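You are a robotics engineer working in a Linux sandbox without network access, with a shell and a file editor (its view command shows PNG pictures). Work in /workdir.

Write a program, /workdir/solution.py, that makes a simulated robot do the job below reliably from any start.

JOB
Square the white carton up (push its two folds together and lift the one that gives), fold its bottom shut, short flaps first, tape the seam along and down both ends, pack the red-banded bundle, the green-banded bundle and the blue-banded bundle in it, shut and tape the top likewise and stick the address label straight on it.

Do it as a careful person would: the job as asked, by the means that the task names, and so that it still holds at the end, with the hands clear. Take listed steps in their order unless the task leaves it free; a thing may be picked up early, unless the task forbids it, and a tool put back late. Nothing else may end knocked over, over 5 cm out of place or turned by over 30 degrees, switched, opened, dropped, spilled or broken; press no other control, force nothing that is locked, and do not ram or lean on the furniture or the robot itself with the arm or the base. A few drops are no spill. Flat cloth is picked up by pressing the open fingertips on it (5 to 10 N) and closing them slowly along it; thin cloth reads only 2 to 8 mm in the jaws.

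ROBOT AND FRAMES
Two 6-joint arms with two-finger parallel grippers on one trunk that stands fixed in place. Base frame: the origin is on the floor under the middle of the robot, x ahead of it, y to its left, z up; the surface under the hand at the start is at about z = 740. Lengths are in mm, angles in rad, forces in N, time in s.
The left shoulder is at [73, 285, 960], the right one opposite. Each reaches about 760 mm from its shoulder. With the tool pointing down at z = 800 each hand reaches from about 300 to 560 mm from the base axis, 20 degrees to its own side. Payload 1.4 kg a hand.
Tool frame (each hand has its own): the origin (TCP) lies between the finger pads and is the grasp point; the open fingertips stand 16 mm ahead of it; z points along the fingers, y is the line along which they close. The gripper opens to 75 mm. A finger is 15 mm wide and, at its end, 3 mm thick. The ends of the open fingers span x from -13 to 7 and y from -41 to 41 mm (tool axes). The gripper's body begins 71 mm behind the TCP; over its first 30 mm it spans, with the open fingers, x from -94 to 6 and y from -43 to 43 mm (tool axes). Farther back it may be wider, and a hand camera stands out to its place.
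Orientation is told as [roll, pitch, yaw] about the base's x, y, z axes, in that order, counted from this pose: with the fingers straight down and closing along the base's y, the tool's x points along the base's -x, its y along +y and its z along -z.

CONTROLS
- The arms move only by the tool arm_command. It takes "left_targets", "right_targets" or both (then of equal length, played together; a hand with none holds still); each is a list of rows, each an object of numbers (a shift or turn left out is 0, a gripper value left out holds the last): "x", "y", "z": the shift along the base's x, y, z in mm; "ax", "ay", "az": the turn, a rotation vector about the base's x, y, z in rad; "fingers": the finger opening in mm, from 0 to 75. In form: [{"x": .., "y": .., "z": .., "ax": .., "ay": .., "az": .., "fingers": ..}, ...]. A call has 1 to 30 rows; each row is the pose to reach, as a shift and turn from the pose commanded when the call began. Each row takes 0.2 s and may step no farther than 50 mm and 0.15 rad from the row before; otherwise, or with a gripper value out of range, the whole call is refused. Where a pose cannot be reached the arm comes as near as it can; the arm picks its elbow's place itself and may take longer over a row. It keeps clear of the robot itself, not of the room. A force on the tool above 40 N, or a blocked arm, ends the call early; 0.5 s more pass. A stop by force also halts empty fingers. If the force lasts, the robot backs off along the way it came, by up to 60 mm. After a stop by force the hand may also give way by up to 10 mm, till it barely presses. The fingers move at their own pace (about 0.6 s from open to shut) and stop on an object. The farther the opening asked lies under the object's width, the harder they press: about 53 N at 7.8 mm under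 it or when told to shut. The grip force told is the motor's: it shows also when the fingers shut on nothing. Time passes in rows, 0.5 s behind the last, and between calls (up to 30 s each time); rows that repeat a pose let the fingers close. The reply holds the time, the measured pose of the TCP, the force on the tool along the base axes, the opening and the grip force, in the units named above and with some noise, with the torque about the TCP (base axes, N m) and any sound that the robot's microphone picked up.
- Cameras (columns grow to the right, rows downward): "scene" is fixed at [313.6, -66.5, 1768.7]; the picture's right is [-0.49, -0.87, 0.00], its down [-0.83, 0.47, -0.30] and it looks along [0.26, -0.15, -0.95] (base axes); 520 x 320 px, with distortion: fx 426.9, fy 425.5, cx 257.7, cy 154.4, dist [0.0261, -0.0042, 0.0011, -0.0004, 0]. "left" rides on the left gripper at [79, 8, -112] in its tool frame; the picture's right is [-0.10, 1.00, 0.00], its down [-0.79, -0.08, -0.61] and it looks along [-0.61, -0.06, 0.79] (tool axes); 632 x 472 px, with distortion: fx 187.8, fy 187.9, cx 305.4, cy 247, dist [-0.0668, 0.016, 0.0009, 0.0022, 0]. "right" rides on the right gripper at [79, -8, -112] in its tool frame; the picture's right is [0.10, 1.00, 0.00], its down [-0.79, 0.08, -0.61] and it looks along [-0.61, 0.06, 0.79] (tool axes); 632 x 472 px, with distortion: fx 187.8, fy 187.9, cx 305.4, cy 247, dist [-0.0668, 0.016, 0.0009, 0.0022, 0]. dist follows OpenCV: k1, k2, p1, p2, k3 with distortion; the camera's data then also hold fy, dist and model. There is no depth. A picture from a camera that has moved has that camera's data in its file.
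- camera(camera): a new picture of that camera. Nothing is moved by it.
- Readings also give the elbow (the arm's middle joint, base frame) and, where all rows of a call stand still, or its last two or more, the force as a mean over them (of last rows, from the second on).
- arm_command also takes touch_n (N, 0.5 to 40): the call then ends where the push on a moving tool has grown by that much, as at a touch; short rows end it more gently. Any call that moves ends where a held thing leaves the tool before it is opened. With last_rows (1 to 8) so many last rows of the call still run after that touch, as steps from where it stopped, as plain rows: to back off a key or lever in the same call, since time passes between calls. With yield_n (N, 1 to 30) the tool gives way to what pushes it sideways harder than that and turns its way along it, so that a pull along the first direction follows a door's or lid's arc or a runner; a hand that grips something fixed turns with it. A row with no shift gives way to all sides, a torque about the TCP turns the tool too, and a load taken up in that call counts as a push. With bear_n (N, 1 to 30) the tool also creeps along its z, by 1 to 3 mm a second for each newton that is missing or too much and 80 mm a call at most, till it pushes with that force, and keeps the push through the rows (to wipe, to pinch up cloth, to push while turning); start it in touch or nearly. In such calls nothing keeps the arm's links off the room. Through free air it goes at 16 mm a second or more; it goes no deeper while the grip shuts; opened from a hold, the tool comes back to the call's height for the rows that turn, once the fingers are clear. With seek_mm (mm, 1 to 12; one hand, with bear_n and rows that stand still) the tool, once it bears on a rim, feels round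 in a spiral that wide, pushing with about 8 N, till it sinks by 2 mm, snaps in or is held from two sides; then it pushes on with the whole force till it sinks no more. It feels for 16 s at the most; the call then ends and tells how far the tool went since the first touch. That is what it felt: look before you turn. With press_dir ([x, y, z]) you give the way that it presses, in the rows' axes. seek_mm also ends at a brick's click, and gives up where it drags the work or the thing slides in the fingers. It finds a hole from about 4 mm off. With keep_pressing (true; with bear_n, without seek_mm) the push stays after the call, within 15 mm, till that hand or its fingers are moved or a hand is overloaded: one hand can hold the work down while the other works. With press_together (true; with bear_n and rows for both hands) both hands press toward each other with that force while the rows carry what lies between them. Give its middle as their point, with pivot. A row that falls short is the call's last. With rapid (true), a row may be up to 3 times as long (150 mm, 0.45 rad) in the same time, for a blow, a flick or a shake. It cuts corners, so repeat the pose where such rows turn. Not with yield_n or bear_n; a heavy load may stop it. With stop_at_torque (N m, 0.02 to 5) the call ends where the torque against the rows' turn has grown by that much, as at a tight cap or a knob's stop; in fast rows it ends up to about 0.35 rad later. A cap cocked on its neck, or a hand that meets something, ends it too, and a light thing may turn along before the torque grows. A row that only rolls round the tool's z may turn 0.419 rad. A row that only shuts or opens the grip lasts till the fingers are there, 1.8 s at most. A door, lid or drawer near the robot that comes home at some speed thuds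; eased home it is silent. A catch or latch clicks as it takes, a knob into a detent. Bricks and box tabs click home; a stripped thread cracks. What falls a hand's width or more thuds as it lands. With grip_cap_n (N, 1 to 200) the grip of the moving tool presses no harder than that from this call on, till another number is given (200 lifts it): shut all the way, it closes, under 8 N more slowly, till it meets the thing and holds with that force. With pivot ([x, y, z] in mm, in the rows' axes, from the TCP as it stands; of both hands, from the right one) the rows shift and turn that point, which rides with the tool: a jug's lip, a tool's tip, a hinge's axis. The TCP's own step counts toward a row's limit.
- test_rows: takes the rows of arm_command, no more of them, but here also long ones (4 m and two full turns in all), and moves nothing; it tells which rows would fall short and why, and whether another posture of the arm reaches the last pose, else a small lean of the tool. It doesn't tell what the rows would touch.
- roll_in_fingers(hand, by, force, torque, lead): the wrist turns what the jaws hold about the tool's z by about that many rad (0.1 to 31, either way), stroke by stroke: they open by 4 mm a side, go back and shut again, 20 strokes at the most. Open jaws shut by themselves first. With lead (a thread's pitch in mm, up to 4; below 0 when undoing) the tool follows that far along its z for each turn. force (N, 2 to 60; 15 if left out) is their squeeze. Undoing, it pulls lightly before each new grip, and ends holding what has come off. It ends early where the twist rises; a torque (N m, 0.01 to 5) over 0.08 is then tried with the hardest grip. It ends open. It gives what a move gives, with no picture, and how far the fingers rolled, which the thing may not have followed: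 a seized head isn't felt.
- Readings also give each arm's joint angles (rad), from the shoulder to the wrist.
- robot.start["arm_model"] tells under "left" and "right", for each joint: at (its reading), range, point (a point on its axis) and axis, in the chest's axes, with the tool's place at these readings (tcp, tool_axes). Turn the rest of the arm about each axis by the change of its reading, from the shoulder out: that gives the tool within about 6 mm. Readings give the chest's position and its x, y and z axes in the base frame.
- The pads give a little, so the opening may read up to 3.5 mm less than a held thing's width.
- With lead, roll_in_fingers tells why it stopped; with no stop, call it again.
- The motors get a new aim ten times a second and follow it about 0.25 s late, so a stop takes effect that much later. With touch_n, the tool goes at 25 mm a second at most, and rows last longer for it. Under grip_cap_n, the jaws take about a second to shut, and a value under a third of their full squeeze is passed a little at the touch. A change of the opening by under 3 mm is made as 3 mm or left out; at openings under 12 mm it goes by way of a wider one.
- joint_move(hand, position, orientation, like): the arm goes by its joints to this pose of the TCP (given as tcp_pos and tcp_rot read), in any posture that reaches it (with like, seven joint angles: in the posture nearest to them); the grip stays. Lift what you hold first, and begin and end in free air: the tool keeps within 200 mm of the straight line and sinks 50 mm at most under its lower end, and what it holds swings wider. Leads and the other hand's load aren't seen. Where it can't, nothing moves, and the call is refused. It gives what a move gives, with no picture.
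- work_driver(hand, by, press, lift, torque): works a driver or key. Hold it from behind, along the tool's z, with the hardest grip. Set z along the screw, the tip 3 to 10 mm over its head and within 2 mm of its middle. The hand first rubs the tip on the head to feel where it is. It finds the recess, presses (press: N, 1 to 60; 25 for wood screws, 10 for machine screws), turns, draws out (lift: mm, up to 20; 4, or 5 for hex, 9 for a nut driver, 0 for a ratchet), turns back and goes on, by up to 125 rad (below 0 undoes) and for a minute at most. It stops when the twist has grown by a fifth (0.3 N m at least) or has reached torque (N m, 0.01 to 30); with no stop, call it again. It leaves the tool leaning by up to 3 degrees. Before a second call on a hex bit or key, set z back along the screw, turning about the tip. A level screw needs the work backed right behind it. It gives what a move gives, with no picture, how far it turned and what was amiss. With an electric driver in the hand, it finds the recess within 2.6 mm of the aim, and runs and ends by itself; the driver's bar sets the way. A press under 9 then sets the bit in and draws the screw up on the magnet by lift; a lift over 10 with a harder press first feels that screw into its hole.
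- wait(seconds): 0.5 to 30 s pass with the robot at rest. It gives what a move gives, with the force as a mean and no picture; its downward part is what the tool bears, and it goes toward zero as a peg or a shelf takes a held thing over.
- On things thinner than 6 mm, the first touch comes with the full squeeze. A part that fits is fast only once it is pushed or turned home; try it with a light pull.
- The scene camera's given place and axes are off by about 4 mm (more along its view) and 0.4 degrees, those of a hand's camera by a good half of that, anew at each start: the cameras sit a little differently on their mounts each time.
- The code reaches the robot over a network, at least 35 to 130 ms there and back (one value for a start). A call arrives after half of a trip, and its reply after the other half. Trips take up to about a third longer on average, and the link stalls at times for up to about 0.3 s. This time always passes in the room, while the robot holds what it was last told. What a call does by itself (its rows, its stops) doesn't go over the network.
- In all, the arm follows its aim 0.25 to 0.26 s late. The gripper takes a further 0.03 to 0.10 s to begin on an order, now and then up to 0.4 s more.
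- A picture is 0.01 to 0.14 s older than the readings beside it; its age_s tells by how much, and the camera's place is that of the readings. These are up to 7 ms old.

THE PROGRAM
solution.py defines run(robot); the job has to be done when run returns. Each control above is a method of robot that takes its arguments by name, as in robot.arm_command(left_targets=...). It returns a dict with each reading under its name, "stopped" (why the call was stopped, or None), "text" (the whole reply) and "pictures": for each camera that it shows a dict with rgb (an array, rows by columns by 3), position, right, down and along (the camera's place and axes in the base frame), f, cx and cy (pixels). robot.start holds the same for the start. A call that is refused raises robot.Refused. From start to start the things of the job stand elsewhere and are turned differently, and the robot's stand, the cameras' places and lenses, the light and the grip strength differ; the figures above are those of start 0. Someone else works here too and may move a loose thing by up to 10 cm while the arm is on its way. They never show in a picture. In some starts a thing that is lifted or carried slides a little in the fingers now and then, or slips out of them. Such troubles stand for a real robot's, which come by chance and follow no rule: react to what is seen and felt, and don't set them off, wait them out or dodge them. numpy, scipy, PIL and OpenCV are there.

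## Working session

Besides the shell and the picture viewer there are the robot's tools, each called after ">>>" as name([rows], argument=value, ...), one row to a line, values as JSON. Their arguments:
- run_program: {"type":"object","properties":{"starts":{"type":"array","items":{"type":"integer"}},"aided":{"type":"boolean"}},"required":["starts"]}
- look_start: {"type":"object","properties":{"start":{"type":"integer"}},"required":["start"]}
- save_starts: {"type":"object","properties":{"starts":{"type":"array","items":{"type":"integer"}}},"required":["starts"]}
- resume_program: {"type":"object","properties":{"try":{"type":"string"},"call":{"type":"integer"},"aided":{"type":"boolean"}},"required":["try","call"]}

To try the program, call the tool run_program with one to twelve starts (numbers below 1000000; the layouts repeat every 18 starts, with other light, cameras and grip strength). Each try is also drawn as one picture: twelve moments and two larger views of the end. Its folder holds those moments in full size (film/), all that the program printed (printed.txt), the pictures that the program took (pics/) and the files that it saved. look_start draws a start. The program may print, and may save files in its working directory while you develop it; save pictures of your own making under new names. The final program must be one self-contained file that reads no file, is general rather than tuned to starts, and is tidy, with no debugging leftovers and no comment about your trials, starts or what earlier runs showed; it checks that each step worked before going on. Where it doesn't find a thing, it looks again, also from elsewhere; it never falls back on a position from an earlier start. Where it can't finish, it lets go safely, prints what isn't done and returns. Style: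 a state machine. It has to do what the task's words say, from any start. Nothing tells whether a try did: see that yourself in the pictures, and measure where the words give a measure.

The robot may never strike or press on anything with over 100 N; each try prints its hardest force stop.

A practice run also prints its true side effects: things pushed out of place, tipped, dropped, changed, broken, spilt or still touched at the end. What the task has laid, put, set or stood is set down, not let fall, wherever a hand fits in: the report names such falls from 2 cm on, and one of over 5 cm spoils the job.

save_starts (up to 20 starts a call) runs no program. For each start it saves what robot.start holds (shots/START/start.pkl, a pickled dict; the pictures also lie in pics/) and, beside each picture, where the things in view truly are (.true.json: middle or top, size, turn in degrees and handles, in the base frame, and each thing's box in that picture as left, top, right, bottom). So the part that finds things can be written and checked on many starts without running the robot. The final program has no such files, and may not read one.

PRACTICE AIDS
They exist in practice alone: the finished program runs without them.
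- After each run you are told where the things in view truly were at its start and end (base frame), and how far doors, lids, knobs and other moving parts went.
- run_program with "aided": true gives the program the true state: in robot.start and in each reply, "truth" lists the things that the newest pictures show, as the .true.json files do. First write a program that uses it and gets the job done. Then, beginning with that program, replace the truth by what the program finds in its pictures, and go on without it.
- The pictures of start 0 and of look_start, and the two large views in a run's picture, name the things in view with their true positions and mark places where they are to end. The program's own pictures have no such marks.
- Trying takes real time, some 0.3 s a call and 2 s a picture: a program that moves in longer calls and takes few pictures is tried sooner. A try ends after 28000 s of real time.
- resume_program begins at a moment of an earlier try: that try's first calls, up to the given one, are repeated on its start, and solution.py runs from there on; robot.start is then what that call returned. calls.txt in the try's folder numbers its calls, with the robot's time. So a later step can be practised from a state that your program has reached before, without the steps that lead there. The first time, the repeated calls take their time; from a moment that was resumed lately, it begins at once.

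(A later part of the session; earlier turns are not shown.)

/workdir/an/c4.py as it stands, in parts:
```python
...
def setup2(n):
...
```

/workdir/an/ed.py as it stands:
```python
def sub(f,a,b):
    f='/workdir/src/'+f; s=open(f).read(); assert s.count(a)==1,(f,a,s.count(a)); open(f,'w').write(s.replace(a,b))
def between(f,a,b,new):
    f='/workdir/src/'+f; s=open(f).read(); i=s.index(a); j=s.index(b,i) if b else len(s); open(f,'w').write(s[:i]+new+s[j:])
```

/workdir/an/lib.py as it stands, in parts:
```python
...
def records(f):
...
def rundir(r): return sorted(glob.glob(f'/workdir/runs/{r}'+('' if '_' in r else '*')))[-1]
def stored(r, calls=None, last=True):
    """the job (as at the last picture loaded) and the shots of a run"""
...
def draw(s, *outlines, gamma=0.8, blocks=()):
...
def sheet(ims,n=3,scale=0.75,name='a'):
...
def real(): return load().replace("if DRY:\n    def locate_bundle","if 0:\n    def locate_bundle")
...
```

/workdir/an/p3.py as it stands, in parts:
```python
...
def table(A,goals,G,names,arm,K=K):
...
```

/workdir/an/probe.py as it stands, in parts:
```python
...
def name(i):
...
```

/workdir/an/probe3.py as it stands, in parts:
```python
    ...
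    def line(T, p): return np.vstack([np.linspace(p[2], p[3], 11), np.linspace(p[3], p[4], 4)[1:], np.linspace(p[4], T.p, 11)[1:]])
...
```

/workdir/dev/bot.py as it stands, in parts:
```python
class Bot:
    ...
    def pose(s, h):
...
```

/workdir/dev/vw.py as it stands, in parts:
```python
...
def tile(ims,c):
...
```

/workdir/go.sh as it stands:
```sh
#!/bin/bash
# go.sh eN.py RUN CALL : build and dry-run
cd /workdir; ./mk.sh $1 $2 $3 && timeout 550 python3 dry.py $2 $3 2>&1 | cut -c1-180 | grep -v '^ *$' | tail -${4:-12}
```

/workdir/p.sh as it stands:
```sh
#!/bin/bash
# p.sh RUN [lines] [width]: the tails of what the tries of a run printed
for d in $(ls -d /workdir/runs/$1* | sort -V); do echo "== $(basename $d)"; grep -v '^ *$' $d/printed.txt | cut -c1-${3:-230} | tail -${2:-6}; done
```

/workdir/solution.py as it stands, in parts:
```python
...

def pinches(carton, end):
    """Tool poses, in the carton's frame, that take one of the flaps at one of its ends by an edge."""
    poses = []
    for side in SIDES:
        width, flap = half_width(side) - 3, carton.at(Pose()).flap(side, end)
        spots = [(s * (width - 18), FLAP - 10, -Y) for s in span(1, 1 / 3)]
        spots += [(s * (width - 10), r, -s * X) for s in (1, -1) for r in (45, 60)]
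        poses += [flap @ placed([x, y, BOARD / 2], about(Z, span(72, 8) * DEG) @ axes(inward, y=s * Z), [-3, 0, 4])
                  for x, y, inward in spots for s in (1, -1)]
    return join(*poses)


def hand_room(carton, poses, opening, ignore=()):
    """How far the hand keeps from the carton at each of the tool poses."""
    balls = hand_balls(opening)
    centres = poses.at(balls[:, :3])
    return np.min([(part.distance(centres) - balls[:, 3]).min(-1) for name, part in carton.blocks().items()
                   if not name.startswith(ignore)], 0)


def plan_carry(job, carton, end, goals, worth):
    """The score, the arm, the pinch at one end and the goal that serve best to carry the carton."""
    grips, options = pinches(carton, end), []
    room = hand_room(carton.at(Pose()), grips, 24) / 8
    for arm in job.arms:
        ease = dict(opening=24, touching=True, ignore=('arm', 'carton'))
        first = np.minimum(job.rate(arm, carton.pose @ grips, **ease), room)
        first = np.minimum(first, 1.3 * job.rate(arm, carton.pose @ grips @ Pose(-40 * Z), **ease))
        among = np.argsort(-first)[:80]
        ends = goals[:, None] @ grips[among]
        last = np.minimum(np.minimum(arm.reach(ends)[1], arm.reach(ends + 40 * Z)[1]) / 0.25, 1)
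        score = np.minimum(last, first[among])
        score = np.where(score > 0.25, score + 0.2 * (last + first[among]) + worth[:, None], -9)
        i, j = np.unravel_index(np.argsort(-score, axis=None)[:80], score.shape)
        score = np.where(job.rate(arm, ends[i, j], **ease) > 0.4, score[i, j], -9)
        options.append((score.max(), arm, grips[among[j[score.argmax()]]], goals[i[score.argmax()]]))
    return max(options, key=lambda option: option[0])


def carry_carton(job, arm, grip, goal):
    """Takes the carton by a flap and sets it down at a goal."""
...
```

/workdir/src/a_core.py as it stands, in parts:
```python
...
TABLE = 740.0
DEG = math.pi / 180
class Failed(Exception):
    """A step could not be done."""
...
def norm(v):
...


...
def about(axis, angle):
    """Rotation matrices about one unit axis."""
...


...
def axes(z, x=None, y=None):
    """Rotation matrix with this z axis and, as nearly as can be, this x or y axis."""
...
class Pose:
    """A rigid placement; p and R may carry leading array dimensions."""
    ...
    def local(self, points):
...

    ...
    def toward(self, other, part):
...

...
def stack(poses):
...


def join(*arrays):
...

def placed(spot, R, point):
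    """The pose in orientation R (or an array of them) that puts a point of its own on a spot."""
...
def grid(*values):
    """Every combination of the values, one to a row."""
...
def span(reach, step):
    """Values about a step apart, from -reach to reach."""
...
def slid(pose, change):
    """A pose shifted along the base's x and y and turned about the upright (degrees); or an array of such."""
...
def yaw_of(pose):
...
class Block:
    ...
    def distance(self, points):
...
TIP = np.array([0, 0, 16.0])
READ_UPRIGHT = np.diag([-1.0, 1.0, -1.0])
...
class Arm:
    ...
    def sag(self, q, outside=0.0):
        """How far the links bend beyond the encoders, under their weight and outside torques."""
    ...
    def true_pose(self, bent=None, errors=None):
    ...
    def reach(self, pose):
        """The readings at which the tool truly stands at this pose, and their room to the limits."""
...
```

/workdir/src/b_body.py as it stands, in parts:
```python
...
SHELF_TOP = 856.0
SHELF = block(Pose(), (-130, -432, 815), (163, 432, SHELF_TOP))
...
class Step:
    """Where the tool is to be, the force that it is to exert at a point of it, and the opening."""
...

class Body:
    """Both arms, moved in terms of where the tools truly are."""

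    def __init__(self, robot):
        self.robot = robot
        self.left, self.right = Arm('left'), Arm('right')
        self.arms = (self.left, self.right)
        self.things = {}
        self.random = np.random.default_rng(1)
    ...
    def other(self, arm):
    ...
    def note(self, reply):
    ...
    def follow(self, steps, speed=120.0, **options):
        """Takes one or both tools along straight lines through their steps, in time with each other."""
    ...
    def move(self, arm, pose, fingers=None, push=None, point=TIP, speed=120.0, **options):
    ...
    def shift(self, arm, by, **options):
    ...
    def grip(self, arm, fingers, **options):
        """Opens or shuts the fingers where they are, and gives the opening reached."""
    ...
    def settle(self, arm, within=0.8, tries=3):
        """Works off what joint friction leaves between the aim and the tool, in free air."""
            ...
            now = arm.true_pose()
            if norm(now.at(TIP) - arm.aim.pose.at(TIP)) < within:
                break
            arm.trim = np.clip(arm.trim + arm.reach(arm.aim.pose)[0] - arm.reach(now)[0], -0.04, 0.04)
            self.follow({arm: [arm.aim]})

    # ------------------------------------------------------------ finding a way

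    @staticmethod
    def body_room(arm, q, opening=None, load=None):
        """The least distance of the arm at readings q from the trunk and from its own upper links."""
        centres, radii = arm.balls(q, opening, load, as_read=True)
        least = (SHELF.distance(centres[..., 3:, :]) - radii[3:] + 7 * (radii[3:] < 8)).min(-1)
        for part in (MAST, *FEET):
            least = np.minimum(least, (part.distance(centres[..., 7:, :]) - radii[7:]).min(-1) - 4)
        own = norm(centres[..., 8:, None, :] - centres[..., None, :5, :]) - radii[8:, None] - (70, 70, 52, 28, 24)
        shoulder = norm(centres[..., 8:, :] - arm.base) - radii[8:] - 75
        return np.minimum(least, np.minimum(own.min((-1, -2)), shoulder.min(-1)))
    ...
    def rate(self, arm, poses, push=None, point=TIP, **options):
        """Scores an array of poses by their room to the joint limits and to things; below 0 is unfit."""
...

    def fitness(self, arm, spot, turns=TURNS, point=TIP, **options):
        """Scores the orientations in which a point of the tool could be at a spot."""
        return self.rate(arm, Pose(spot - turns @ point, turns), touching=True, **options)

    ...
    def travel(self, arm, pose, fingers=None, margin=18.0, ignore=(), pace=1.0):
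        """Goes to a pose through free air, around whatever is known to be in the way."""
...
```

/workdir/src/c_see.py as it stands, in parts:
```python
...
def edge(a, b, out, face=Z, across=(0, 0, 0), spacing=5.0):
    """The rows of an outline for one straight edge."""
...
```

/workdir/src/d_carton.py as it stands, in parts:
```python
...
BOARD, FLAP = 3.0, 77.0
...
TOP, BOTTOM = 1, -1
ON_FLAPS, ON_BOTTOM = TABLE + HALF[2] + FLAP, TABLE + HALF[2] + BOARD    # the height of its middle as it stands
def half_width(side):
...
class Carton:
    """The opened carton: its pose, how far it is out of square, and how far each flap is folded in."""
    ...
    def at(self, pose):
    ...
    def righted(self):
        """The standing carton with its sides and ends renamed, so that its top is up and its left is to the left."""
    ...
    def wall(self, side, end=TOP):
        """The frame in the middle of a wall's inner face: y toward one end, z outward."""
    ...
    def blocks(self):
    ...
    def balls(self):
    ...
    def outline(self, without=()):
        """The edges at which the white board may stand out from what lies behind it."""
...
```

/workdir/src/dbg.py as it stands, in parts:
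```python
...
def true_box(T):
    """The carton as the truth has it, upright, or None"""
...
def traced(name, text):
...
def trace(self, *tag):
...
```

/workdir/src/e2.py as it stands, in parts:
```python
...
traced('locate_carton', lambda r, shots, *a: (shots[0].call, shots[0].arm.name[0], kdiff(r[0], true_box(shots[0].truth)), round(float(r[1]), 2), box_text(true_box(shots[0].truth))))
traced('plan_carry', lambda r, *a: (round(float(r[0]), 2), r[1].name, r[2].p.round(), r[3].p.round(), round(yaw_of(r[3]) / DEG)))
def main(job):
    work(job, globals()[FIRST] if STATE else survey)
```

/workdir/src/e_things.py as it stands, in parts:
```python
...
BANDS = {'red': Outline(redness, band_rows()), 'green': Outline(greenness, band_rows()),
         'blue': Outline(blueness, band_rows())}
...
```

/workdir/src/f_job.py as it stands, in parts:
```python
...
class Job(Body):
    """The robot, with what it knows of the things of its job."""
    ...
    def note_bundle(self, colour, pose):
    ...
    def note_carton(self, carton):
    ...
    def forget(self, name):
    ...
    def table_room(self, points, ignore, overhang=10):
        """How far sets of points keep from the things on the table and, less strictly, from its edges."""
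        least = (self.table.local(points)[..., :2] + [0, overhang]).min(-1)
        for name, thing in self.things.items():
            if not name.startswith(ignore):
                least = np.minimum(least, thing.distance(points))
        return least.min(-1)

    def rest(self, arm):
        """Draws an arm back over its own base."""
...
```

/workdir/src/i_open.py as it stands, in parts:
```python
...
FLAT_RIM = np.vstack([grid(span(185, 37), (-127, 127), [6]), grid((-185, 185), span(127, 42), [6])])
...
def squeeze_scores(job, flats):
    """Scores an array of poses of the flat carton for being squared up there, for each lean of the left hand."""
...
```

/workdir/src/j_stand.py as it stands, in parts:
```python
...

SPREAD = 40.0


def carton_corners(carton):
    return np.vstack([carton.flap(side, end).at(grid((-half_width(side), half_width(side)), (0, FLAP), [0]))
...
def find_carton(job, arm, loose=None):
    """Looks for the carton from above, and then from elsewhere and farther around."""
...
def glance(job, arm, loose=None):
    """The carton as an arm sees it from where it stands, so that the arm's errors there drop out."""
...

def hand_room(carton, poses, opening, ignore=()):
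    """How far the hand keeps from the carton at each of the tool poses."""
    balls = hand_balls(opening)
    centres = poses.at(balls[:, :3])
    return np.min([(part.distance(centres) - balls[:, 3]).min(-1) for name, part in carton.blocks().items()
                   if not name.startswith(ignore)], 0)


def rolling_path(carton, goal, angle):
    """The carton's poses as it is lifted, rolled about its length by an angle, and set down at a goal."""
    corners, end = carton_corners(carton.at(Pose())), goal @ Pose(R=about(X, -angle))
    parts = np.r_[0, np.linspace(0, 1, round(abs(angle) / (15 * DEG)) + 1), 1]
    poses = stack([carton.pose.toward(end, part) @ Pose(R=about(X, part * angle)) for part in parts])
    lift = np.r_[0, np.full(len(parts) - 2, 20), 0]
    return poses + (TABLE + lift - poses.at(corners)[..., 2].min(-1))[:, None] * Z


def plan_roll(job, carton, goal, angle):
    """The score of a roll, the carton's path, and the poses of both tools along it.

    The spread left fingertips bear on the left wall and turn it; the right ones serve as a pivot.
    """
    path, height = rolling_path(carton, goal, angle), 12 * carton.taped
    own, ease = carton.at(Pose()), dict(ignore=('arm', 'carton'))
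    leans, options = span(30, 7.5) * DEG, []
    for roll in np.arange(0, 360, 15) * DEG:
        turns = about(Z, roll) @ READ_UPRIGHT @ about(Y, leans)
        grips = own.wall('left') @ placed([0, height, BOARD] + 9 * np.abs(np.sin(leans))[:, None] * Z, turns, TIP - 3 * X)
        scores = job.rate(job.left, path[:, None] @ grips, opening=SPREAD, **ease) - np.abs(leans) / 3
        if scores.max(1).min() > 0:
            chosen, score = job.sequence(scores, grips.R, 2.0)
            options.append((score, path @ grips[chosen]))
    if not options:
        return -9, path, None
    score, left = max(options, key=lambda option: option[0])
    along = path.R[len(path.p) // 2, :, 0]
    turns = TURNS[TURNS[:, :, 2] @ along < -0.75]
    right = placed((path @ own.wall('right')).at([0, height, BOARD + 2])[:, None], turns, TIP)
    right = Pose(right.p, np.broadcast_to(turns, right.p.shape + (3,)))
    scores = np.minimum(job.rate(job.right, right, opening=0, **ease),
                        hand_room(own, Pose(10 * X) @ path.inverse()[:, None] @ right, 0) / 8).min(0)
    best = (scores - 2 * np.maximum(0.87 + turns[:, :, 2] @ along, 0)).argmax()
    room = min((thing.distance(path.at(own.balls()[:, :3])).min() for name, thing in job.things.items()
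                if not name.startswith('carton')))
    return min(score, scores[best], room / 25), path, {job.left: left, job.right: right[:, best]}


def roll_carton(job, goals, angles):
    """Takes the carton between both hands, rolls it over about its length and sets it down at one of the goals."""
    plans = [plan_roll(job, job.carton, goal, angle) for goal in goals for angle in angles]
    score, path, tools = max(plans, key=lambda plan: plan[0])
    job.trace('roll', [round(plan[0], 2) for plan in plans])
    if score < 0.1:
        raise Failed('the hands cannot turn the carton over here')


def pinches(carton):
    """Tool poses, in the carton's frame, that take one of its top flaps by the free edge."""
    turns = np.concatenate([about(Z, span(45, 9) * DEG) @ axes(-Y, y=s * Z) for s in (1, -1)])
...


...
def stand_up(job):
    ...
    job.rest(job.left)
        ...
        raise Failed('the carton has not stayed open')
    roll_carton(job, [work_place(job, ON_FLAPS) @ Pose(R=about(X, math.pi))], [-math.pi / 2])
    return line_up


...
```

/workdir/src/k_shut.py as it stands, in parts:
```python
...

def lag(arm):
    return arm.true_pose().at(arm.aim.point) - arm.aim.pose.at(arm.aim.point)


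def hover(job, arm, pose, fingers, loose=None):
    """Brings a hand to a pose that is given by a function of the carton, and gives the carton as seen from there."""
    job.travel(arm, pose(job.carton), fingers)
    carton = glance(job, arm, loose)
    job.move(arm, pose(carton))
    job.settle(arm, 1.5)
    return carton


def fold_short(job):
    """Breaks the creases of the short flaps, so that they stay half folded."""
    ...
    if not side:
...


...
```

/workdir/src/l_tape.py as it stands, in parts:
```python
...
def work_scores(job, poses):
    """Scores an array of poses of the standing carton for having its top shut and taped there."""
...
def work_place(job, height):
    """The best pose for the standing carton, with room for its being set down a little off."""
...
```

```bash
cd /workdir; cat > /tmp/ed1.py <<'EOF'
exec(open('/workdir/an/ed.py').read())
sub('j_stand.py',"""    path, height = rolling_path(carton, goal, angle), 12 * carton.taped
    own, ease = carton.at(Pose()), dict(ignore=('arm', 'carton'))
    leans, options = span(30, 7.5) * DEG, []
""","""    path, own, ease = rolling_path(carton, goal, angle), carton.at(Pose()), dict(ignore=('arm', 'carton'))
    height, leans, options = own.balls()[:, 2].mean(), span(30, 7.5) * DEG, []
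""")
between('j_stand.py','def roll_carton','def pinches','''def roll_carton(job, goal, angles):
    """Takes the carton between both hands, rolls it over about its length and sets it down near a goal."""
    plans = [plan_roll(job, job.carton, goal, angle) for angle in angles]
    for change in grid((-20, 20), (0, 30), (0, 6)):
        if max(plan[0] for plan in plans) < 0.45:
            plans += [plan_roll(job, job.carton, slid(goal, change), angle) for angle in angles]
    score, path, tools = max(plans, key=lambda plan: plan[0])
    job.trace('roll', [round(plan[0], 2) for plan in plans])
    if score < 0.05:
        raise Failed('the hands cannot turn the carton over here')
    inward = {arm: arm.side * path.R[:, :, 0] for arm in tools}
    fingers = {job.left: SPREAD, job.right: 0}
    for arm in (job.right, job.left):
        job.travel(arm, tools[arm][0] + -25 * inward[arm][0], fingers[arm])
    for arm in job.arms:
        job.settle(arm, 2)
        tools[arm] += glance(job, arm).pose.at(path[0].local(tools[arm][0].p)) - tools[arm][0].p

    def hold(stages, force, gap=0, down=0):
        job.follow({arm: [Step(tools[arm][k] + -gap * inward[arm][k], force * inward[arm][k] - down * Z)
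                          for k in stages] for arm in tools}, 70 if len(stages) > 1 else 40)
        job.trace(stages[-1], force)

    hold([0], 0, 2)
    hold([0], 3)
    for arm in tools:
        tools[arm] += np.clip(lag(arm) @ inward[arm][0], -10, 10) * inward[arm]
    hold([0], 6.5)
    apart, last = norm(job.left.true_pose().at(TIP) - job.right.true_pose().at(TIP)), len(path.p) - 1
    for stage in range(1, last, 2):
        hold([stage, min(stage + 1, last - 1)], 6.5)
        if norm(job.left.true_pose().at(TIP) - job.right.true_pose().at(TIP)) < apart - 25:
            raise Failed('the carton has slipped from between the hands')
    hold([last], 6.5, down=1)
    hold([last], 0)
    hold([last], 0, 35)
    job.note_carton(job.carton.at(path[last]).righted())


''')
sub('j_stand.py',"roll_carton(job, [work_place(job, ON_FLAPS) @ Pose(R=about(X, math.pi))], [-math.pi / 2])","roll_carton(job, work_place(job, ON_FLAPS) @ Pose(R=about(X, math.pi)), [-math.pi / 2])")
between('b_body.py','    def fitness(','    @staticmethod\n    def sequence','')
between('k_shut.py','def lag(arm):','def fold_short','')
sub('j_stand.py','def hand_room(','''def hover(job, arm, pose, fingers, loose=None):
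    """Brings a hand to a pose that is given by a function of the carton, and gives the carton as seen from there."""
    job.travel(arm, pose(job.carton), fingers)
    carton = glance(job, arm, loose)
    job.move(arm, pose(carton))
    job.settle(arm, 1.5)
    return carton


def hand_room(''')
sub('b_body.py','class Body:','''def lag(arm):
    """How far the working point of a tool stands off its aim."""
    return arm.true_pose().at(arm.aim.point) - arm.aim.pose.at(arm.aim.point)


class Body:''')
sub('e2.py',"traced('plan_carry', lambda r, *a: (round(float(r[0]), 2), r[1].name, r[2].p.round(), r[3].p.round(), round(yaw_of(r[3]) / DEG)))\n","")
EOF
python3 /tmp/ed1.py; time ./go.sh e2.py 083_start6 153 400 | grep -v '^   \[' | cut -c1-150 | tail -50
```

```text
state of call (153, 'stand_up')
[153] -> stand_up t=272 real=0
   locate_carton (156, 'r', '(-3 8 -0 y0.5 s-1 0 0 0 -0)', 1.0, '[ 321. -165.  817.] yaw -95 [-0. -1.  0.] th 80 L0 R-0 F0 B0')
   locate_carton (159, 'l', '(-3 8 -0 y0.5 s-1 0 0 0 -0)', 1.0, '[ 321. -165.  817.] yaw -95 [-0. -1.  0.] th 80 L0 R-0 F0 B0')
   locate_carton (160, 'r', '(-3 8 -0 y0.5 s-1 0 0 0 -0)', 1.0, '[ 321. -165.  817.] yaw -95 [-0. -1.  0.] th 80 L0 R-0 F0 B0')
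[170] -> line_up t=272 real=2
   locate_carton (172, 'r', '(87 -50 50 y3.1 s-18 0 0 0 -0)', 1.0, '[ 321. -165.  817.] yaw -95 [-0. -1.  0.] th 80 L0 R-0 F0 B0')
[172] -> fold_short t=272 real=4
   locate_carton (175, 'l', '(87 -50 50 y3.1 s-18 0 0 0 -0)', 1.0, '[ 321. -165.  817.] yaw -95 [-0. -1.  0.] th 80 L0 R-0 F0 B0')
[187] -> fold_short t=272 real=5
   locate_carton (189, 'r', '(87 -50 50 y3.1 s-18 50 0 0 -0)', 1.0, '[ 321. -165.  817.] yaw -95 [-0. -1.  0.] th 80 L0 R-0 F0 B0')
   locate_carton (191, 'r', '(87 -50 50 y3.1 s-18 50 0 0 -0)', 1.0, '[ 321. -165.  817.] yaw -95 [-0. -1.  0.] th 80 L0 R-0 F0 B0')
[202] -> fold_short t=272 real=6
   locate_carton (204, 'r', '(87 -50 50 y3.1 s-18 50 50 0 -0)', 1.0, '[ 321. -165.  817.] yaw -95 [-0. -1.  0.] th 80 L0 R-0 F0 B0')
[204] -> fold_long t=272 real=6
   locate_carton (206, 'r', '(87 -50 50 y3.1 s-18 50 50 0 -0)', 1.0, '[ 321. -165.  817.] yaw -95 [-0. -1.  0.] th 80 L0 R-0 F0 B0')
   locate_carton (213, 'l', '(87 -50 50 y3.1 s-18 90 90 0 -0)', 1.0, '[ 321. -165.  817.] yaw -95 [-0. -1.  0.] th 80 L0 R-0 F0 B0')
   locate_carton (227, 'r', '(87 -50 50 y3.1 s-18 90 90 90 -0)', 1.0, '[ 321. -165.  817.] yaw -95 [-0. -1.  0.] th 80 L0 R-0 F0 B0')
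   locate_carton (232, 'l', '(87 -50 50 y3.1 s-18 90 90 90 -0)', 1.0, '[ 321. -165.  817.] yaw -95 [-0. -1.  0.] th 80 L0 R-0 F0 B0')
[244] -> take_gun t=272 real=6
end 244
real	0m6.872s
user	0m7.879s
sys	0m0.229s
```

>>> resume_program(try="083_start6", call=153, aided=true)

```text
start 6: the program ran to its end; ended at 349 s after 34 calls; force stops 1, the hardest at 40 N; side effects: bundle red is still touched; bundle green is still touched; bundle blue is still touched; order carton back top is still touched; picture: runs/085_start6/film.png
truly, at the start (base frame, mm): red-banded bundle middle [506.0, -210.0, 757.0], turned -76.0 degrees; white carton inside top [280.0, -216.0, 818.0], turned -135.0 degrees; green-banded bundle middle [407.0, -18.0, 757.0], turned 102.0 degrees; blue-banded bundle middle [508.0, 81.0, 757.0], turned -119.0 degrees; address label middle [590.0, -110.0, 815.0], turned -135.0 degrees; white carton front top flap middle [374.0, -310.0, 742.0], turned to 0.0 degrees (shut 90.0, open 0.0); white carton back top flap middle [268.0, -416.0, 751.0], turned to 0.0 degrees (shut 90.0, open 0.0); white carton left top flap middle [396.0, -283.0, 748.0], turned to 0.0 degrees (shut 90.0, open 0.0); white carton back wall middle [205.0, -354.0, 751.0], turned to 178.0 degrees (shut 90.0, open 0.0); white carton left wall middle [336.0, -223.0, 748.0], turned to 2.0 degrees (shut 90.0, open 0.0); carton leaflet middle [505.0, -547.0, 873.0], turned -135.0 degrees; white carton left bottom flap middle [276.0, -163.0, 748.0], turned to 0.0 degrees (shut 90.0, open 0.0); white carton front bottom flap middle [248.0, -185.0, 742.0], turned to 0.0 degrees (shut 90.0, open 0.0); white carton back bottom flap middle [142.0, -291.0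, 751.0], turned to 0.0 degrees (shut 90.0, open 0.0); red tape gun middle [30.0, -548.0, 769.0], turned -35.0 degrees; label feeder middle [609.0, -128.0, 777.0], turned -135.0 degrees
truly, at the end (base frame, mm): white carton middle [346.0, -70.0, 742.0], turned -80.0 degrees; red-banded bundle middle [78.0, -105.0, 873.0], turned -15.0 degrees; white carton inside top [302.0, -77.0, 818.0], turned -80.0 degrees; green-banded bundle middle [77.0, -10.0, 873.0], turned 165.0 degrees; blue-banded bundle middle [80.0, 84.0, 873.0], turned -15.0 degrees; address label middle [590.0, -110.0, 815.0], turned -135.0 degrees; white carton left top flap middle [420.0, 0.0, 796.0], turned to 0.0 degrees (shut 90.0, open 0.0); white carton back top flap middle [452.0, -163.0, 847.0], turned to 2.1 degrees (shut 90.0, open 0.0); white carton left wall middle [337.0, -14.0, 797.0], turned to 43.3 degrees (shut 90.0, open 0.0); white carton back wall middle [364.0, -178.0, 848.0], turned to 136.7 degrees (shut 90.0, open 0.0); white carton front top flap middle [434.0, -55.0, 743.0], turned to 1.3 degrees (shut 90.0, open 0.0); white carton left bottom flap middle [253.0, -28.0, 797.0], turned to 0.0 degrees (shut 90.0, open 0.0); white carton back bottom flap middle [276.0, -192.0, 848.0], turned to 0.0 degrees (shut 90.0, open 0.0); white carton right wall middle [373.0, -234.0, 794.0], turned to 43.3 degrees (shut 90.0, open 0.0); white carton front bottom flap middle [258.0, -85.0, 742.0], turned to 0.4 degrees (shut 90.0, open 0.0); white carton right bottom flap middle [290.0, -248.0, 794.0], turned to -0.0 degrees (shut 90.0, open 0.0)
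truly, parts that move: white carton front top flap turns from 90 (shut) to 0 (open) degrees: 0 at the start, 0 to 3.5 on the way, 1.3 at the end; white carton back top flap turns from 90 (shut) to 0 (open) degrees: 0 at the start, 0 to 4.1 on the way, 2.1 at the end; white carton left top flap turns from 90 (shut) to 0 (open) degrees: 0 at the start, 0 to 0 on the way, 0 at the end; white carton back wall turns from 90 (shut) to 0 (open) degrees: 178 at the start, 45 to 178 on the way, 136.7 at the end; white carton left wall turns from 90 (shut) to 0 (open) degrees: 2 at the start, 2 to 135 on the way, 43.3 at the end; white carton left bottom flap turns from 90 (shut) to 0 (open) degrees: 0 at the start, 0 to 0 on the way, 0 at the end; white carton front bottom flap turns from 90 (shut) to 0 (open) degrees: 0 at the start, 0 to 0.5 on the way, 0.4 at the end; white carton back bottom flap turns from 90 (shut) to 0 (open) degrees: 0 at the start, 0 to 0 on the way, 0 at the end
```

```bash
cd /workdir; ./p.sh 085 40 200
```

```text
== 085_start6
[153] -> stand_up t=272 real=186
   locate_carton (156, 'r', '(3 2 -0 y0.3 s1 0 1 2 -0)', 0.72, '[ 321. -165.  817.] yaw -95 [ 0. -1. -0.] th 80 L0 R-0 F0 B0')
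   [156] roll [np.float64(0.88)] | [ 321. -165.  817.] yaw -95 [ 0. -1. -0.] th 80 L0 R-0 F0 B0 | l1,1,1 r-1,1,-0
   locate_carton (161, 'l', '(-4 -6 -3 y0.6 s-7 0 1 -0 -0)', 0.45, '[ 321. -165.  818.] yaw -95 [-0. -1. -0.] th 80 L0 R-0 F0 B0')
   locate_carton (163, 'r', '(17 3 -0 y-0.0 s-4 0 1 -0 -0)', 0.0, '[ 321. -165.  818.] yaw -95 [-0. -1. -0.] th 80 L0 R-0 F0 B0')
   [164] 0 0 | [ 320. -170.  817.] yaw -95 [-0. -1. -0.] th 77 L0 R-0 F0 B0 | l0,-1,1 r-1,3,-1
   [165] 0 3 | [ 319. -171.  825.] yaw -96 [ 0.07 -1.    0.  ] th 75 L0 R-0 F0 B0 | l1,-1,0 r-3,3,-2
   [166] 0 6.5 | [ 310. -175.  851.] yaw -96 [ 0.31 -0.95 -0.  ] th 60 L0 R-0 F0 B0 | l10,1,-7 r-9,-4,-7
   [167] 2 6.5 | [ 323. -175.  858.] yaw -92 [ 0.31 -0.95 -0.07] th 57 L0 R-0 F0 B0 | l11,2,-11 r-11,-4,-6
   [168] 4 6.5 | [ 343. -158.  815.] yaw -90 [ 0. -1. -0.] th 71 L0 R-0 F0 B0 | l12,-9,-9 r-13,-3,-3
   [169] 6 6.5 | [ 343. -158.  815.] yaw -90 [ 0. -1. -0.] th 71 L0 R-0 F0 B0 | l15,-6,-5 r-16,-4,-5
   [170] 7 6.5 | [ 345. -163.  814.] yaw -90 [-0.   -1.   -0.03] th 67 L0 R-0 F2 B2 | l18,-18,-5 r-18,-4,-5
   [171] 8 6.5 | [ 347. -167.  814.] yaw -90 [-0.   -1.   -0.06] th 63 L0 R0 F4 B4 | l22,-31,-1 r-17,-1,-3
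   [172] 8 0 | [ 350. -158.  803.] yaw -87 [-0.   -1.   -0.02] th 51 L0 R0 F3 B1 | l4,-13,4 r-4,4,0
   [173] 8 0 | [ 355. -124.  796.] yaw -81 [-0.   -1.   -0.02] th 44 L0 R0 F3 B1 | l4,-1,1 r-3,1,3
[173] -> line_up t=307 real=223
   locate_carton (175, 'r', '(9 -53 71 y-0.1 s-52 -0 -0 -3 -1)', 0.13, '[ 355. -124.  796.] yaw -81 [-0.   -1.   -0.02] th 44 L0 R0 F2 B1')
   locate_carton (177, 'r', '(41 -76 71 y-52.8 s-49 -1 0 -3 -3)', 0.1, '[ 355. -124.  796.] yaw -81 [ 0.   -1.   -0.02] th 44 L0 R0 F2 B1')
   locate_carton (179, 'r', '(36 -43 71 y-54.4 s-49 -0 0 -3 -1)', 0.06, '[ 355. -124.  796.] yaw -81 [ 0.   -1.   -0.01] th 44 L0 R0 F2 B1')
line_up: the carton is not to be seen
[179] -> line_up t=0 real=244
   locate_carton (181, 'r', '(10 -64 72 y0.1 s-47 -0 0 -3 -2)', 0.16, '[ 355. -124.  796.] yaw -81 [ 0.   -1.   -0.01] th 44 L0 R0 F2 B1')
   locate_carton (184, 'r', '(-11 -12 72 y-10.0 s-47 0 0 -3 -1)', 0.15, '[ 355. -124.  796.] yaw -81 [ 0.   -1.   -0.01] th 44 L0 R0 F2 B1')
   locate_carton (187, 'r', '(30 -9 72 y-47.1 s-51 0 0 -2 -1)', 0.08, '[ 355. -124.  795.] yaw -81 [-0. -1. -0.] th 43 L0 R0 F2 B1')
line_up: the carton is not to be seen
end 187
```

```bash
cd /workdir; ls runs/085_start6/film runs/085_start6/pics | head -40; cat film.py | head -20; tail -36 runs/085_start6/calls.txt | cut -c1-100 | head -22
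```

```text
runs/085_start6/film:
00_0s.png
01_22s.png
02_51s.png
03_71s.png
04_92s.png
05_112s.png
06_153s.png
07_184s.png
08_222s.png
09_261s.png
10_306s.png
11_349s.png

runs/085_start6/pics:
186_right.json
186_right.png
192_left.json
192_left.png
194_right.json
194_right.png
207_right.json
207_right.png
209_right.json
209_right.png
212_right.json
212_right.png
214_right.json
214_right.png
217_right.json
217_right.png
221_right.json
221_right.png
import cv2,glob,numpy as np,sys
a=sys.argv[1:]; d=sorted(glob.glob('/workdir/runs/'+(a[0] if a and a[0]!='-' else '')+'*'))[-1]; f=sorted(glob.glob(d+'/film/*.png'))
idx=[int(i) for i in a[1:]] or range(0,12,2); n=3 if len(idx)>4 else 2; w=400 if n==3 else 560
ims=[cv2.resize(cv2.imread(f[i]),(w,w*3//4),interpolation=cv2.INTER_AREA) for i in idx]
for im,i in zip(ims,idx): cv2.putText(im,f[i].split('/')[-1][:-4],(3,14),0,0.5,(0,255,255),1)
while len(ims)%n: ims.append(ims[0]*0)
cv2.imwrite('/workdir/v/a.png',np.vstack([np.hstack(ims[i:i+n]) for i in range(0,len(ims),n)]))
152 270.4 s arm_command
153 272.1 s arm_command
154 274.9 s arm_command
155 278.1 s arm_command
156 278.2 s camera
157 282.9 s arm_command
158 287.9 s arm_command
159 288.8 s arm_command
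160 289.6 s arm_command
161 289.8 s camera
162 290.9 s arm_command
163 291.0 s camera
164 293.0 s arm_command
165 294.0 s arm_command
166 295.1 s arm_command
167 296.9 s arm_command
168 299.1 s arm_command
169 301.4 s arm_command
170 303.1 s arm_command
171 304.5 s arm_command
172 305.6 s arm_command
173 307.2 s arm_command
```

```bash
cd /workdir; cat > an/d4.py <<'EOF'
exec(open('/workdir/an/lib.py').read()); exec(real())
job,S=stored('085_start6',(161,163))
ims=[draw(s,true_box(s.truth).outline(),blocks=true_box(s.truth).blocks().values()) for s in S]
f=cv2.imread(rundir('085_start6')+'/film/10_306s.png'); ims.append(cv2.resize(f,ims[0].shape[1::-1]))
sheet(ims,3,0.7)
L=records(rundir('085_start6')+'/log.pkl')
for n in (163,164,165,166,167):
    job.note(L[n-153]); T={t['name']:t for t in L[n-153].get('truth') or []}; K=true_box(T)
    for a in job.arms:
        W=K.wall(a.name); P=a.true_pose(a.q+a.sag(a.q)); print(n,a.name[0],W.local(P.at(TIP)).round(),(P.R[:,1]@W.R).round(2),(P.R[:,2]@W.R).round(2),end=' | ')
    print(K.n,round(K.fit))
EOF
python3 an/d4.py
```

```text
163 l [-11.   4.  28.] [ 0.86  0.5  -0.02] [-0.03  0.   -1.  ] | 163 r [-0.  3. 28.] [-0.78  0.45 -0.44] [ 0.58  0.23 -0.78] | 10 1
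164 l [-3. -1.  3.] [0.87 0.5  0.03] [ 0.04 -0.   -1.  ] | 164 r [ 2. -4.  7.] [-0.75  0.46 -0.48] [ 0.63  0.23 -0.74] | 10 1
165 l [-3. -2.  2.] [0.87 0.49 0.  ] [ 0.    0.01 -1.  ] | 165 r [18. -2.  6.] [-0.76  0.46 -0.46] [ 0.6   0.22 -0.77] | 10 1
166 l [-1. -2.  3.] [0.88 0.48 0.02] [ 0.03 -0.02 -1.  ] | 166 r [67.  2.  7.] [-0.75  0.48 -0.45] [ 0.6   0.2  -0.78] | 10 1
167 l [43. -0.  4.] [0.78 0.62 0.  ] [ 0.08 -0.1  -0.99] | 167 r [25. -1.  6.] [-0.77  0.43 -0.47] [ 0.61  0.27 -0.75] | 10 1
```

View /workdir/v/a.png

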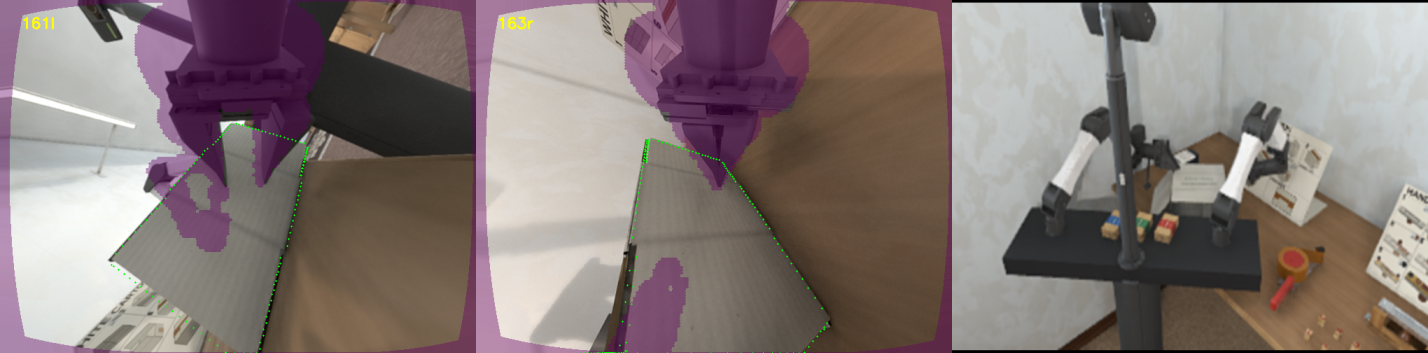

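```bash
cd /workdir; cat > /tmp/ed1.py <<'EOF'
exec(open('/workdir/an/ed.py').read())
s=open('/workdir/src/j_stand.py').read()
roll=s[s.index('def rolling_path'):s.index('def pinches')]
roll=roll.replace('''    for arm in job.arms:
        job.settle(arm, 2)
        tools[arm] += glance(job, arm).pose.at(path[0].local(tools[arm][0].p)) - tools[arm][0].p
''','''        job.settle(arm, 2)
''')
open('/workdir/src/m_flip.py','w').write('\n\n# ---------------------------------------------------------------- turning the carton over\n\nSPREAD = 40.0\n\n\n'+roll.rstrip()+'\n')
sub('j_stand.py','SPREAD = 40.0\n\n\n','')
between('j_stand.py','def rolling_path',None,'''def pinches(carton, end):
    """Tool poses, in the carton's frame, that take one of the flaps at one of its ends by the free edge."""
    turns = np.concatenate([about(Z, span(72, 8) * DEG) @ axes(-Y, y=s * Z) for s in (1, -1)])
    return join(*(carton.at(Pose()).flap(side, end) @ placed([x, FLAP - 10, BOARD / 2], turns, [-3, 0, 4])
                  for side in SIDES for x in span(half_width(side) - 21, 18)))


def plan_carry(job, carton, end, goals, worth):
    """The score, the arm, the pinch at one end and the goal that serve best to carry the carton."""
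    grips, options = pinches(carton, end), []
    room = hand_room(carton.at(Pose()), grips, 24) / 10
    grips, room = grips[room > 0.25], room[room > 0.25]
    for arm in job.arms:
        ease = dict(opening=24, touching=True, ignore=('arm', 'carton'))
        first = np.min([room] + [job.rate(arm, carton.pose @ grips @ Pose(-back * Z), **ease) for back in (0, 40)], 0)
        among = np.argsort(-first)[:120]
        ends = goals[:, None] @ grips[among]
        last = np.minimum(np.minimum(arm.reach(ends)[1], arm.reach(ends + 40 * Z)[1]) / 0.25, 1)
        score = np.minimum(last, first[among])
        score = np.where(score > 0.25, score + 0.2 * (last + first[among]) + worth[:, None], -9)
        i, j = np.unravel_index(np.argsort(-score, axis=None)[:80], score.shape)
        score = np.where(job.rate(arm, ends[i, j], **ease) > 0.4, score[i, j], -9)
        options.append((score.max(), arm, grips[among[j[score.argmax()]]], goals[i[score.argmax()]]))
    return max(options, key=lambda option: option[0])


def carry_carton(job, arm, grip, goal):
    """Takes the carton by a flap and stands it at a goal."""
    back = Pose(-40 * Z)
    job.rest(job.other(arm))
    pose = hover(job, arm, lambda seen: seen.pose @ grip @ back, 30).pose @ grip
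    job.move(arm, pose, speed=50)
    job.settle(arm, 2.5, 1)
    job.trace('at the flap')
    if not 1 < job.grip(arm, 0) < 5:
        job.move(arm, pose @ back, 30)
        raise Failed("the carton's flap was not gripped")
    carton = job.carton
    job.forget('carton')
    arm.hold(grip, carton.at(Pose()).balls(), 0.9)
    job.shift(arm, 30 * Z, speed=60)
    job.trace('lifted')
    job.travel(arm, goal @ grip + 30 * Z, pace=0.7)
    job.settle(arm, 3, 1)
    job.trace('carried')
    job.move(arm, goal @ grip, speed=40)
    job.move(arm, goal @ grip, push=-1.5 * Z, speed=40)
    job.trace('down')
    job.grip(arm, 30)
    job.note_carton(carton.at(goal).righted())
    job.move(arm, goal @ grip @ back, speed=60)
    job.trace('let go')


def plan_swivel(job, goal):
    """The score of turning the lying carton clockwise to a goal, and the poses of both tools.

    One hand pushes on the edge of its near upper flap, the other on the far one.
    """
    own, tools = job.carton.at(Pose()), {}
    path = stack([job.carton.pose.toward(goal, part) for part in np.linspace(0, 1, 5)])
    scores = [job.table_room(path[1:].at(carton_corners(own)), ('carton',), 60).min() / 25]
    slants = grid(span(20, 10), span(40, 10), (0, 180))
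    turns = about(X, slants[:, 0] * DEG) @ about(Y, slants[:, 1] * DEG) @ about(Z, slants[:, 2] * DEG) @ READ_UPRIGHT
    for arm, end in ((job.left, BOTTOM), (job.right, TOP)):
        flap = own.flap('front', end)
        pushes = flap @ placed([-70 * arm.side * flap.R[0, 0], FLAP + 9, 0], turns, -6 * Z)
        away = Pose(flap.R @ [0, 15, 0]) @ pushes
        poses = join(path[:1, None] @ away + 45 * Z, path[:1, None] @ away, path[:, None] @ pushes,
                     path[-1:, None] @ away, path[-1:, None] @ away + 45 * Z)
        score = job.rate(arm, poses, opening=0, ignore=('arm', 'carton')).min(0) - np.abs(slants) @ [0.008, 0.004, 0]
        tools[arm] = poses[:, score.argmax()]
        scores.append(score.max())
    return min(scores), tools


def swivel(job, goal, tools):
    for arm in job.arms:
        job.travel(arm, tools[arm][0], 0)
    job.follow({arm: [Step(pose) for pose in tools[arm][1:]] for arm in job.arms}, 60)
    job.note_carton(job.carton.at(goal))
    job.trace('swivelled')


def stand_up(job):
    """Stands the carton on its top flaps; first it is turned, if no hand gets at a bottom flap."""
    job.rest(job.left)
    carton = find_carton(job, job.right)
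    if abs(carton.skew) > 25 * DEG:
        raise Failed('the carton has not stayed open')
    changes = grid(span(60, 30), span(60, 30), np.arange(-48, 100, 12))
    goals = slid(work_place(job, ON_FLAPS), changes)
    room = job.table_room(goals.at(grid((-113, 0, 113), (-78, 0, 78), [-120])), ('carton',), 35)
    worth = np.tile(np.minimum(room / 15, 1) - np.abs(changes) @ [0.001, 0.001, 0.002] - 1, 2)
    goals = join(*(goals @ Pose(R=about(axis, math.pi)) for axis in (X, Y)))
    score, *plan = plan_carry(job, carton, BOTTOM, goals, worth)
    options = []
    for angle, drift in grid((25, 35, 45, 55), (-1, 0, 1)) if score < 0.8 else ():
        goal = slid(carton.pose, (0, 0, -angle)) + about(Z, -angle / 2 * DEG) @ carton.pose.R[:, 2] * angle * drift
        ease, tools = plan_swivel(job, goal)
        if ease > 0.2:
            later = plan_carry(job, carton.at(slid(goal, (-12, 0, 6))), BOTTOM, goals, worth)[0]
            options.append((min(later, 0.4 + ease) - angle / 200, goal, tools))
    best = max(options, key=lambda option: option[0], default=(-9,))
    job.trace('stand', round(score, 2), round(best[0], 2))
    if max(score, best[0]) < -1:
        raise Failed('the carton cannot be stood up')
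    if best[0] > score + 0.2:
        swivel(job, *best[1:])
        return stand_up
    carry_carton(job, *plan)
    return line_up


def line_up(job):
    """Sets the standing carton where both hands can work at its top."""
    carton = find_carton(job, job.right)
    work = work_place(job, carton.pose.p[2])
    if work_scores(job, stack([carton.pose]))[0] > min(0.5, 0.7 * work_scores(job, stack([work]))[0]):
        return fold_short
    score, *plan = plan_carry(job, carton, TOP, stack([work, slid(work, (0, 0, 180))]), np.zeros(2))
    if score < 0:
        raise Failed('the carton cannot be set in place')
    carry_carton(job, *plan)
    return line_up
''')
EOF
python3 /tmp/ed1.py; cat > an/d3.py <<'EOF'
exec(open('/workdir/an/c4.py').read())
def D(P): return '(%.0f %.0f %.0f)'%(*P.p[:2],yaw_of(P)/DEG)
Job.rest=lambda *a:0; find_carton=lambda job,*a:job.carton; Job.trace=lambda s,*a:print(*a[1:],end=' ')
def swivel(job,goal,tools): job.note_carton(job.carton.at(goal)); print('swivel',D(goal),end=' ')
def carry_carton(job,arm,grip,goal): job.note_carton(job.carton.at(goal).righted()); print('carry',arm.name[0],grip.p.round(),D(job.carton.pose),end=' ')
for n in [int(a) for a in sys.argv[1:]]:
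    job=setup2(n); job.forget('bundle'); t=time.time()
    for k,c in enumerate(BANDS): job.note_bundle(c,slid(Pose(SHELF_TOP*Z),(85,-105+95*k,0)))
    xs, ys, yaws = range(290, 501, 15), range(-380, -139, 15), range(-120, -74, 5)
    goals = slid(Pose(TABLE * Z), grid(xs, ys, yaws))
    score = np.minimum(squeeze_scores(job, goals).max(0), job.table_room(goals.at(FLAT_RIM), ('carton',), 110) / 25)
    score = uniform_filter(np.clip(score, -0.3, 1).reshape(len(xs), len(ys), -1), 3, mode='constant').ravel()
    flat=goals[(norm(goals.p - job.flat.p) / 1000 - score).argmin()]
    job.forget('carton'); c=Carton(flat @ Pose([-66, 0, 77], about(X, -math.pi / 2)), 5 * DEG); job.note_carton(c)
    print(n,D(c.pose),end=' '); st=stand_up
    try:
        for k in range(5):
            if st is not fold_short: st=st(job)
    except Failed as e: print(e,end='')
    print(round(time.time()-t))
EOF
(python3 an/d3.py 0 1 2 3 4 5 6 7 8 > /tmp/o1 & python3 an/d3.py 9 10 11 12 13 14 15 16 17 > /tmp/o2; wait); cat /tmp/o1 /tmp/o2
```

```text
0 (406 -210 -100) 1.11 -9 carry r [-109.  -23. -113.] (464 -185 -84) 4
1 (440 -119 -90) -9.0 0.34 swivel (489 -144 -145) 1.4 -9 carry r [ 115.  -40. -115.] (478 -125 -84) 6
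2 (401 -164 -95) 0.69 0.89 carry r [-111.   -5. -113.] (408 -185 -92) 6
3 (341 -194 -95) -9.0 1.15 swivel (373 -208 -130) 1.4 -9 carry r [-111.   -5. -114.] (408 -185 -92) 9
4 (371 -194 -95) -9.0 1.23 swivel (395 -202 -120) 1.4 -9 carry r [-109.  -23. -113.] (408 -185 -92) 9
5 (329 -89 -85) -9.0 0.89 swivel (380 -110 -140) 1.4 -9 carry r [-113.   13. -113.] (422 -155 -92) 8
6 (326 -164 -95) -9.0 1.12 swivel (326 -164 -150) 1.4 -9 carry r [-113.   13. -113.] (408 -215 -92) 8
7 (404 -104 -85) 0.47 0.56 carry l [-111.   -5. -112.] (450 -140 -112) carry l [-112.   -5.  114.] (450 -140 -88) 6
8 (311 -164 -95) -9.0 -9 the carton cannot be stood up3
9 (365 -119 -90) -9.0 -9 the carton cannot be stood up4
10 (365 -179 -90) -9.0 0.85 swivel (414 -204 -145) 1.4 -9 carry r [-111.   -5. -113.] (422 -170 -92) 8
11 (359 -104 -85) -9.0 1.14 swivel (393 -112 -120) 1.4 -9 carry r [-114.   31. -114.] (450 -140 -88) 8
12 (410 -134 -90) 0.69 0.83 carry l [-111.   -5. -113.] (408 -185 -128) carry l [-113.  -23.  114.] (408 -185 -92) 7
13 (331 -180 -100) -9.0 -9 the carton cannot be stood up3
14 (326 -164 -95) -9.0 1.12 swivel (326 -164 -150) 1.4 -9 carry r [-113.   13. -113.] (408 -185 -92) 8
15 (335 -209 -90) -9.0 1.18 swivel (368 -220 -125) 1.4 -9 carry r [-109.  -23. -114.] (408 -185 -92) 9
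16 (356 -209 -95) -9.0 1.21 swivel (380 -217 -120) 1.4 -9 carry r [-111.   -5. -113.] (408 -185 -92) 9
17 (391 -225 -100) 0.7 0.68 carry r [-111.   -5. -113.] (464 -185 -84) 5
```

```bash
cd /workdir; cat > /tmp/ed1.py <<'EOF'
exec(open('/workdir/an/ed.py').read())
sub('f_job.py',"""        least = (self.table.local(points)[..., :2] + [0, overhang]).min(-1)
""","""        least = np.minimum((self.table.local(points)[..., :2] + [0, overhang]).min(-1), SHELF.distance(points))
""")
sub('j_stand.py',"path[1:].at(carton_corners(own))","path[1:].at(own.balls()[:, :3])")
EOF
python3 /tmp/ed1.py; cat > an/d5.py <<'EOF'
exec(open('/workdir/an/c4.py').read())
# top views of the layouts with the squeeze score
ims=[]
for n in [int(a) for a in sys.argv[1:]]:
    job=setup2(n); job.forget('bundle')
    im=np.full((400,450,3),255,np.uint8); px=lambda p:(int((150-p[1])/2),int((800-p[0])/2))
    xs, ys, yaws = range(290, 501, 15), range(-380, -139, 15), range(-120, -74, 5)
    goals = slid(Pose(TABLE * Z), grid(xs, ys, yaws))
    score = np.minimum(squeeze_scores(job, goals).max(0), job.table_room(goals.at(FLAT_RIM), ('carton',), 110) / 25)
    score = uniform_filter(np.clip(score, -0.3, 1).reshape(len(xs), len(ys), -1), 3, mode='constant').ravel()
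    for g,s in sorted(zip(goals,score),key=lambda a:a[1]):
        if s>0.2: cv2.circle(im,px(g.at([-66,0,0])),2,(0,int(255*s),int(255*(1-s))),-1)
    for name,b in {**job.things,'shelf':SHELF}.items():
        if name.startswith('carton'): continue
        c=b.pose.at(grid(*[(-h,h) for h in b.half])); cv2.polylines(im,[cv2.convexHull(np.array([px(p) for p in c]))],True,(255,0,0),1)
    cv2.line(im,px(job.table.p),px(job.table.at([900,0,0])),(0,0,0)); cv2.putText(im,str(n),(5,20),0,0.7,(0,0,0),2)
    c=goals[score.argmax()].at([-66,0,0]); cv2.circle(im,px(c),85,(150,150,150))
    ims.append(im)
sheet(ims,3,1)
EOF
python3 an/d5.py 5 6 8 9 13 1
```

```text
(no output)
```

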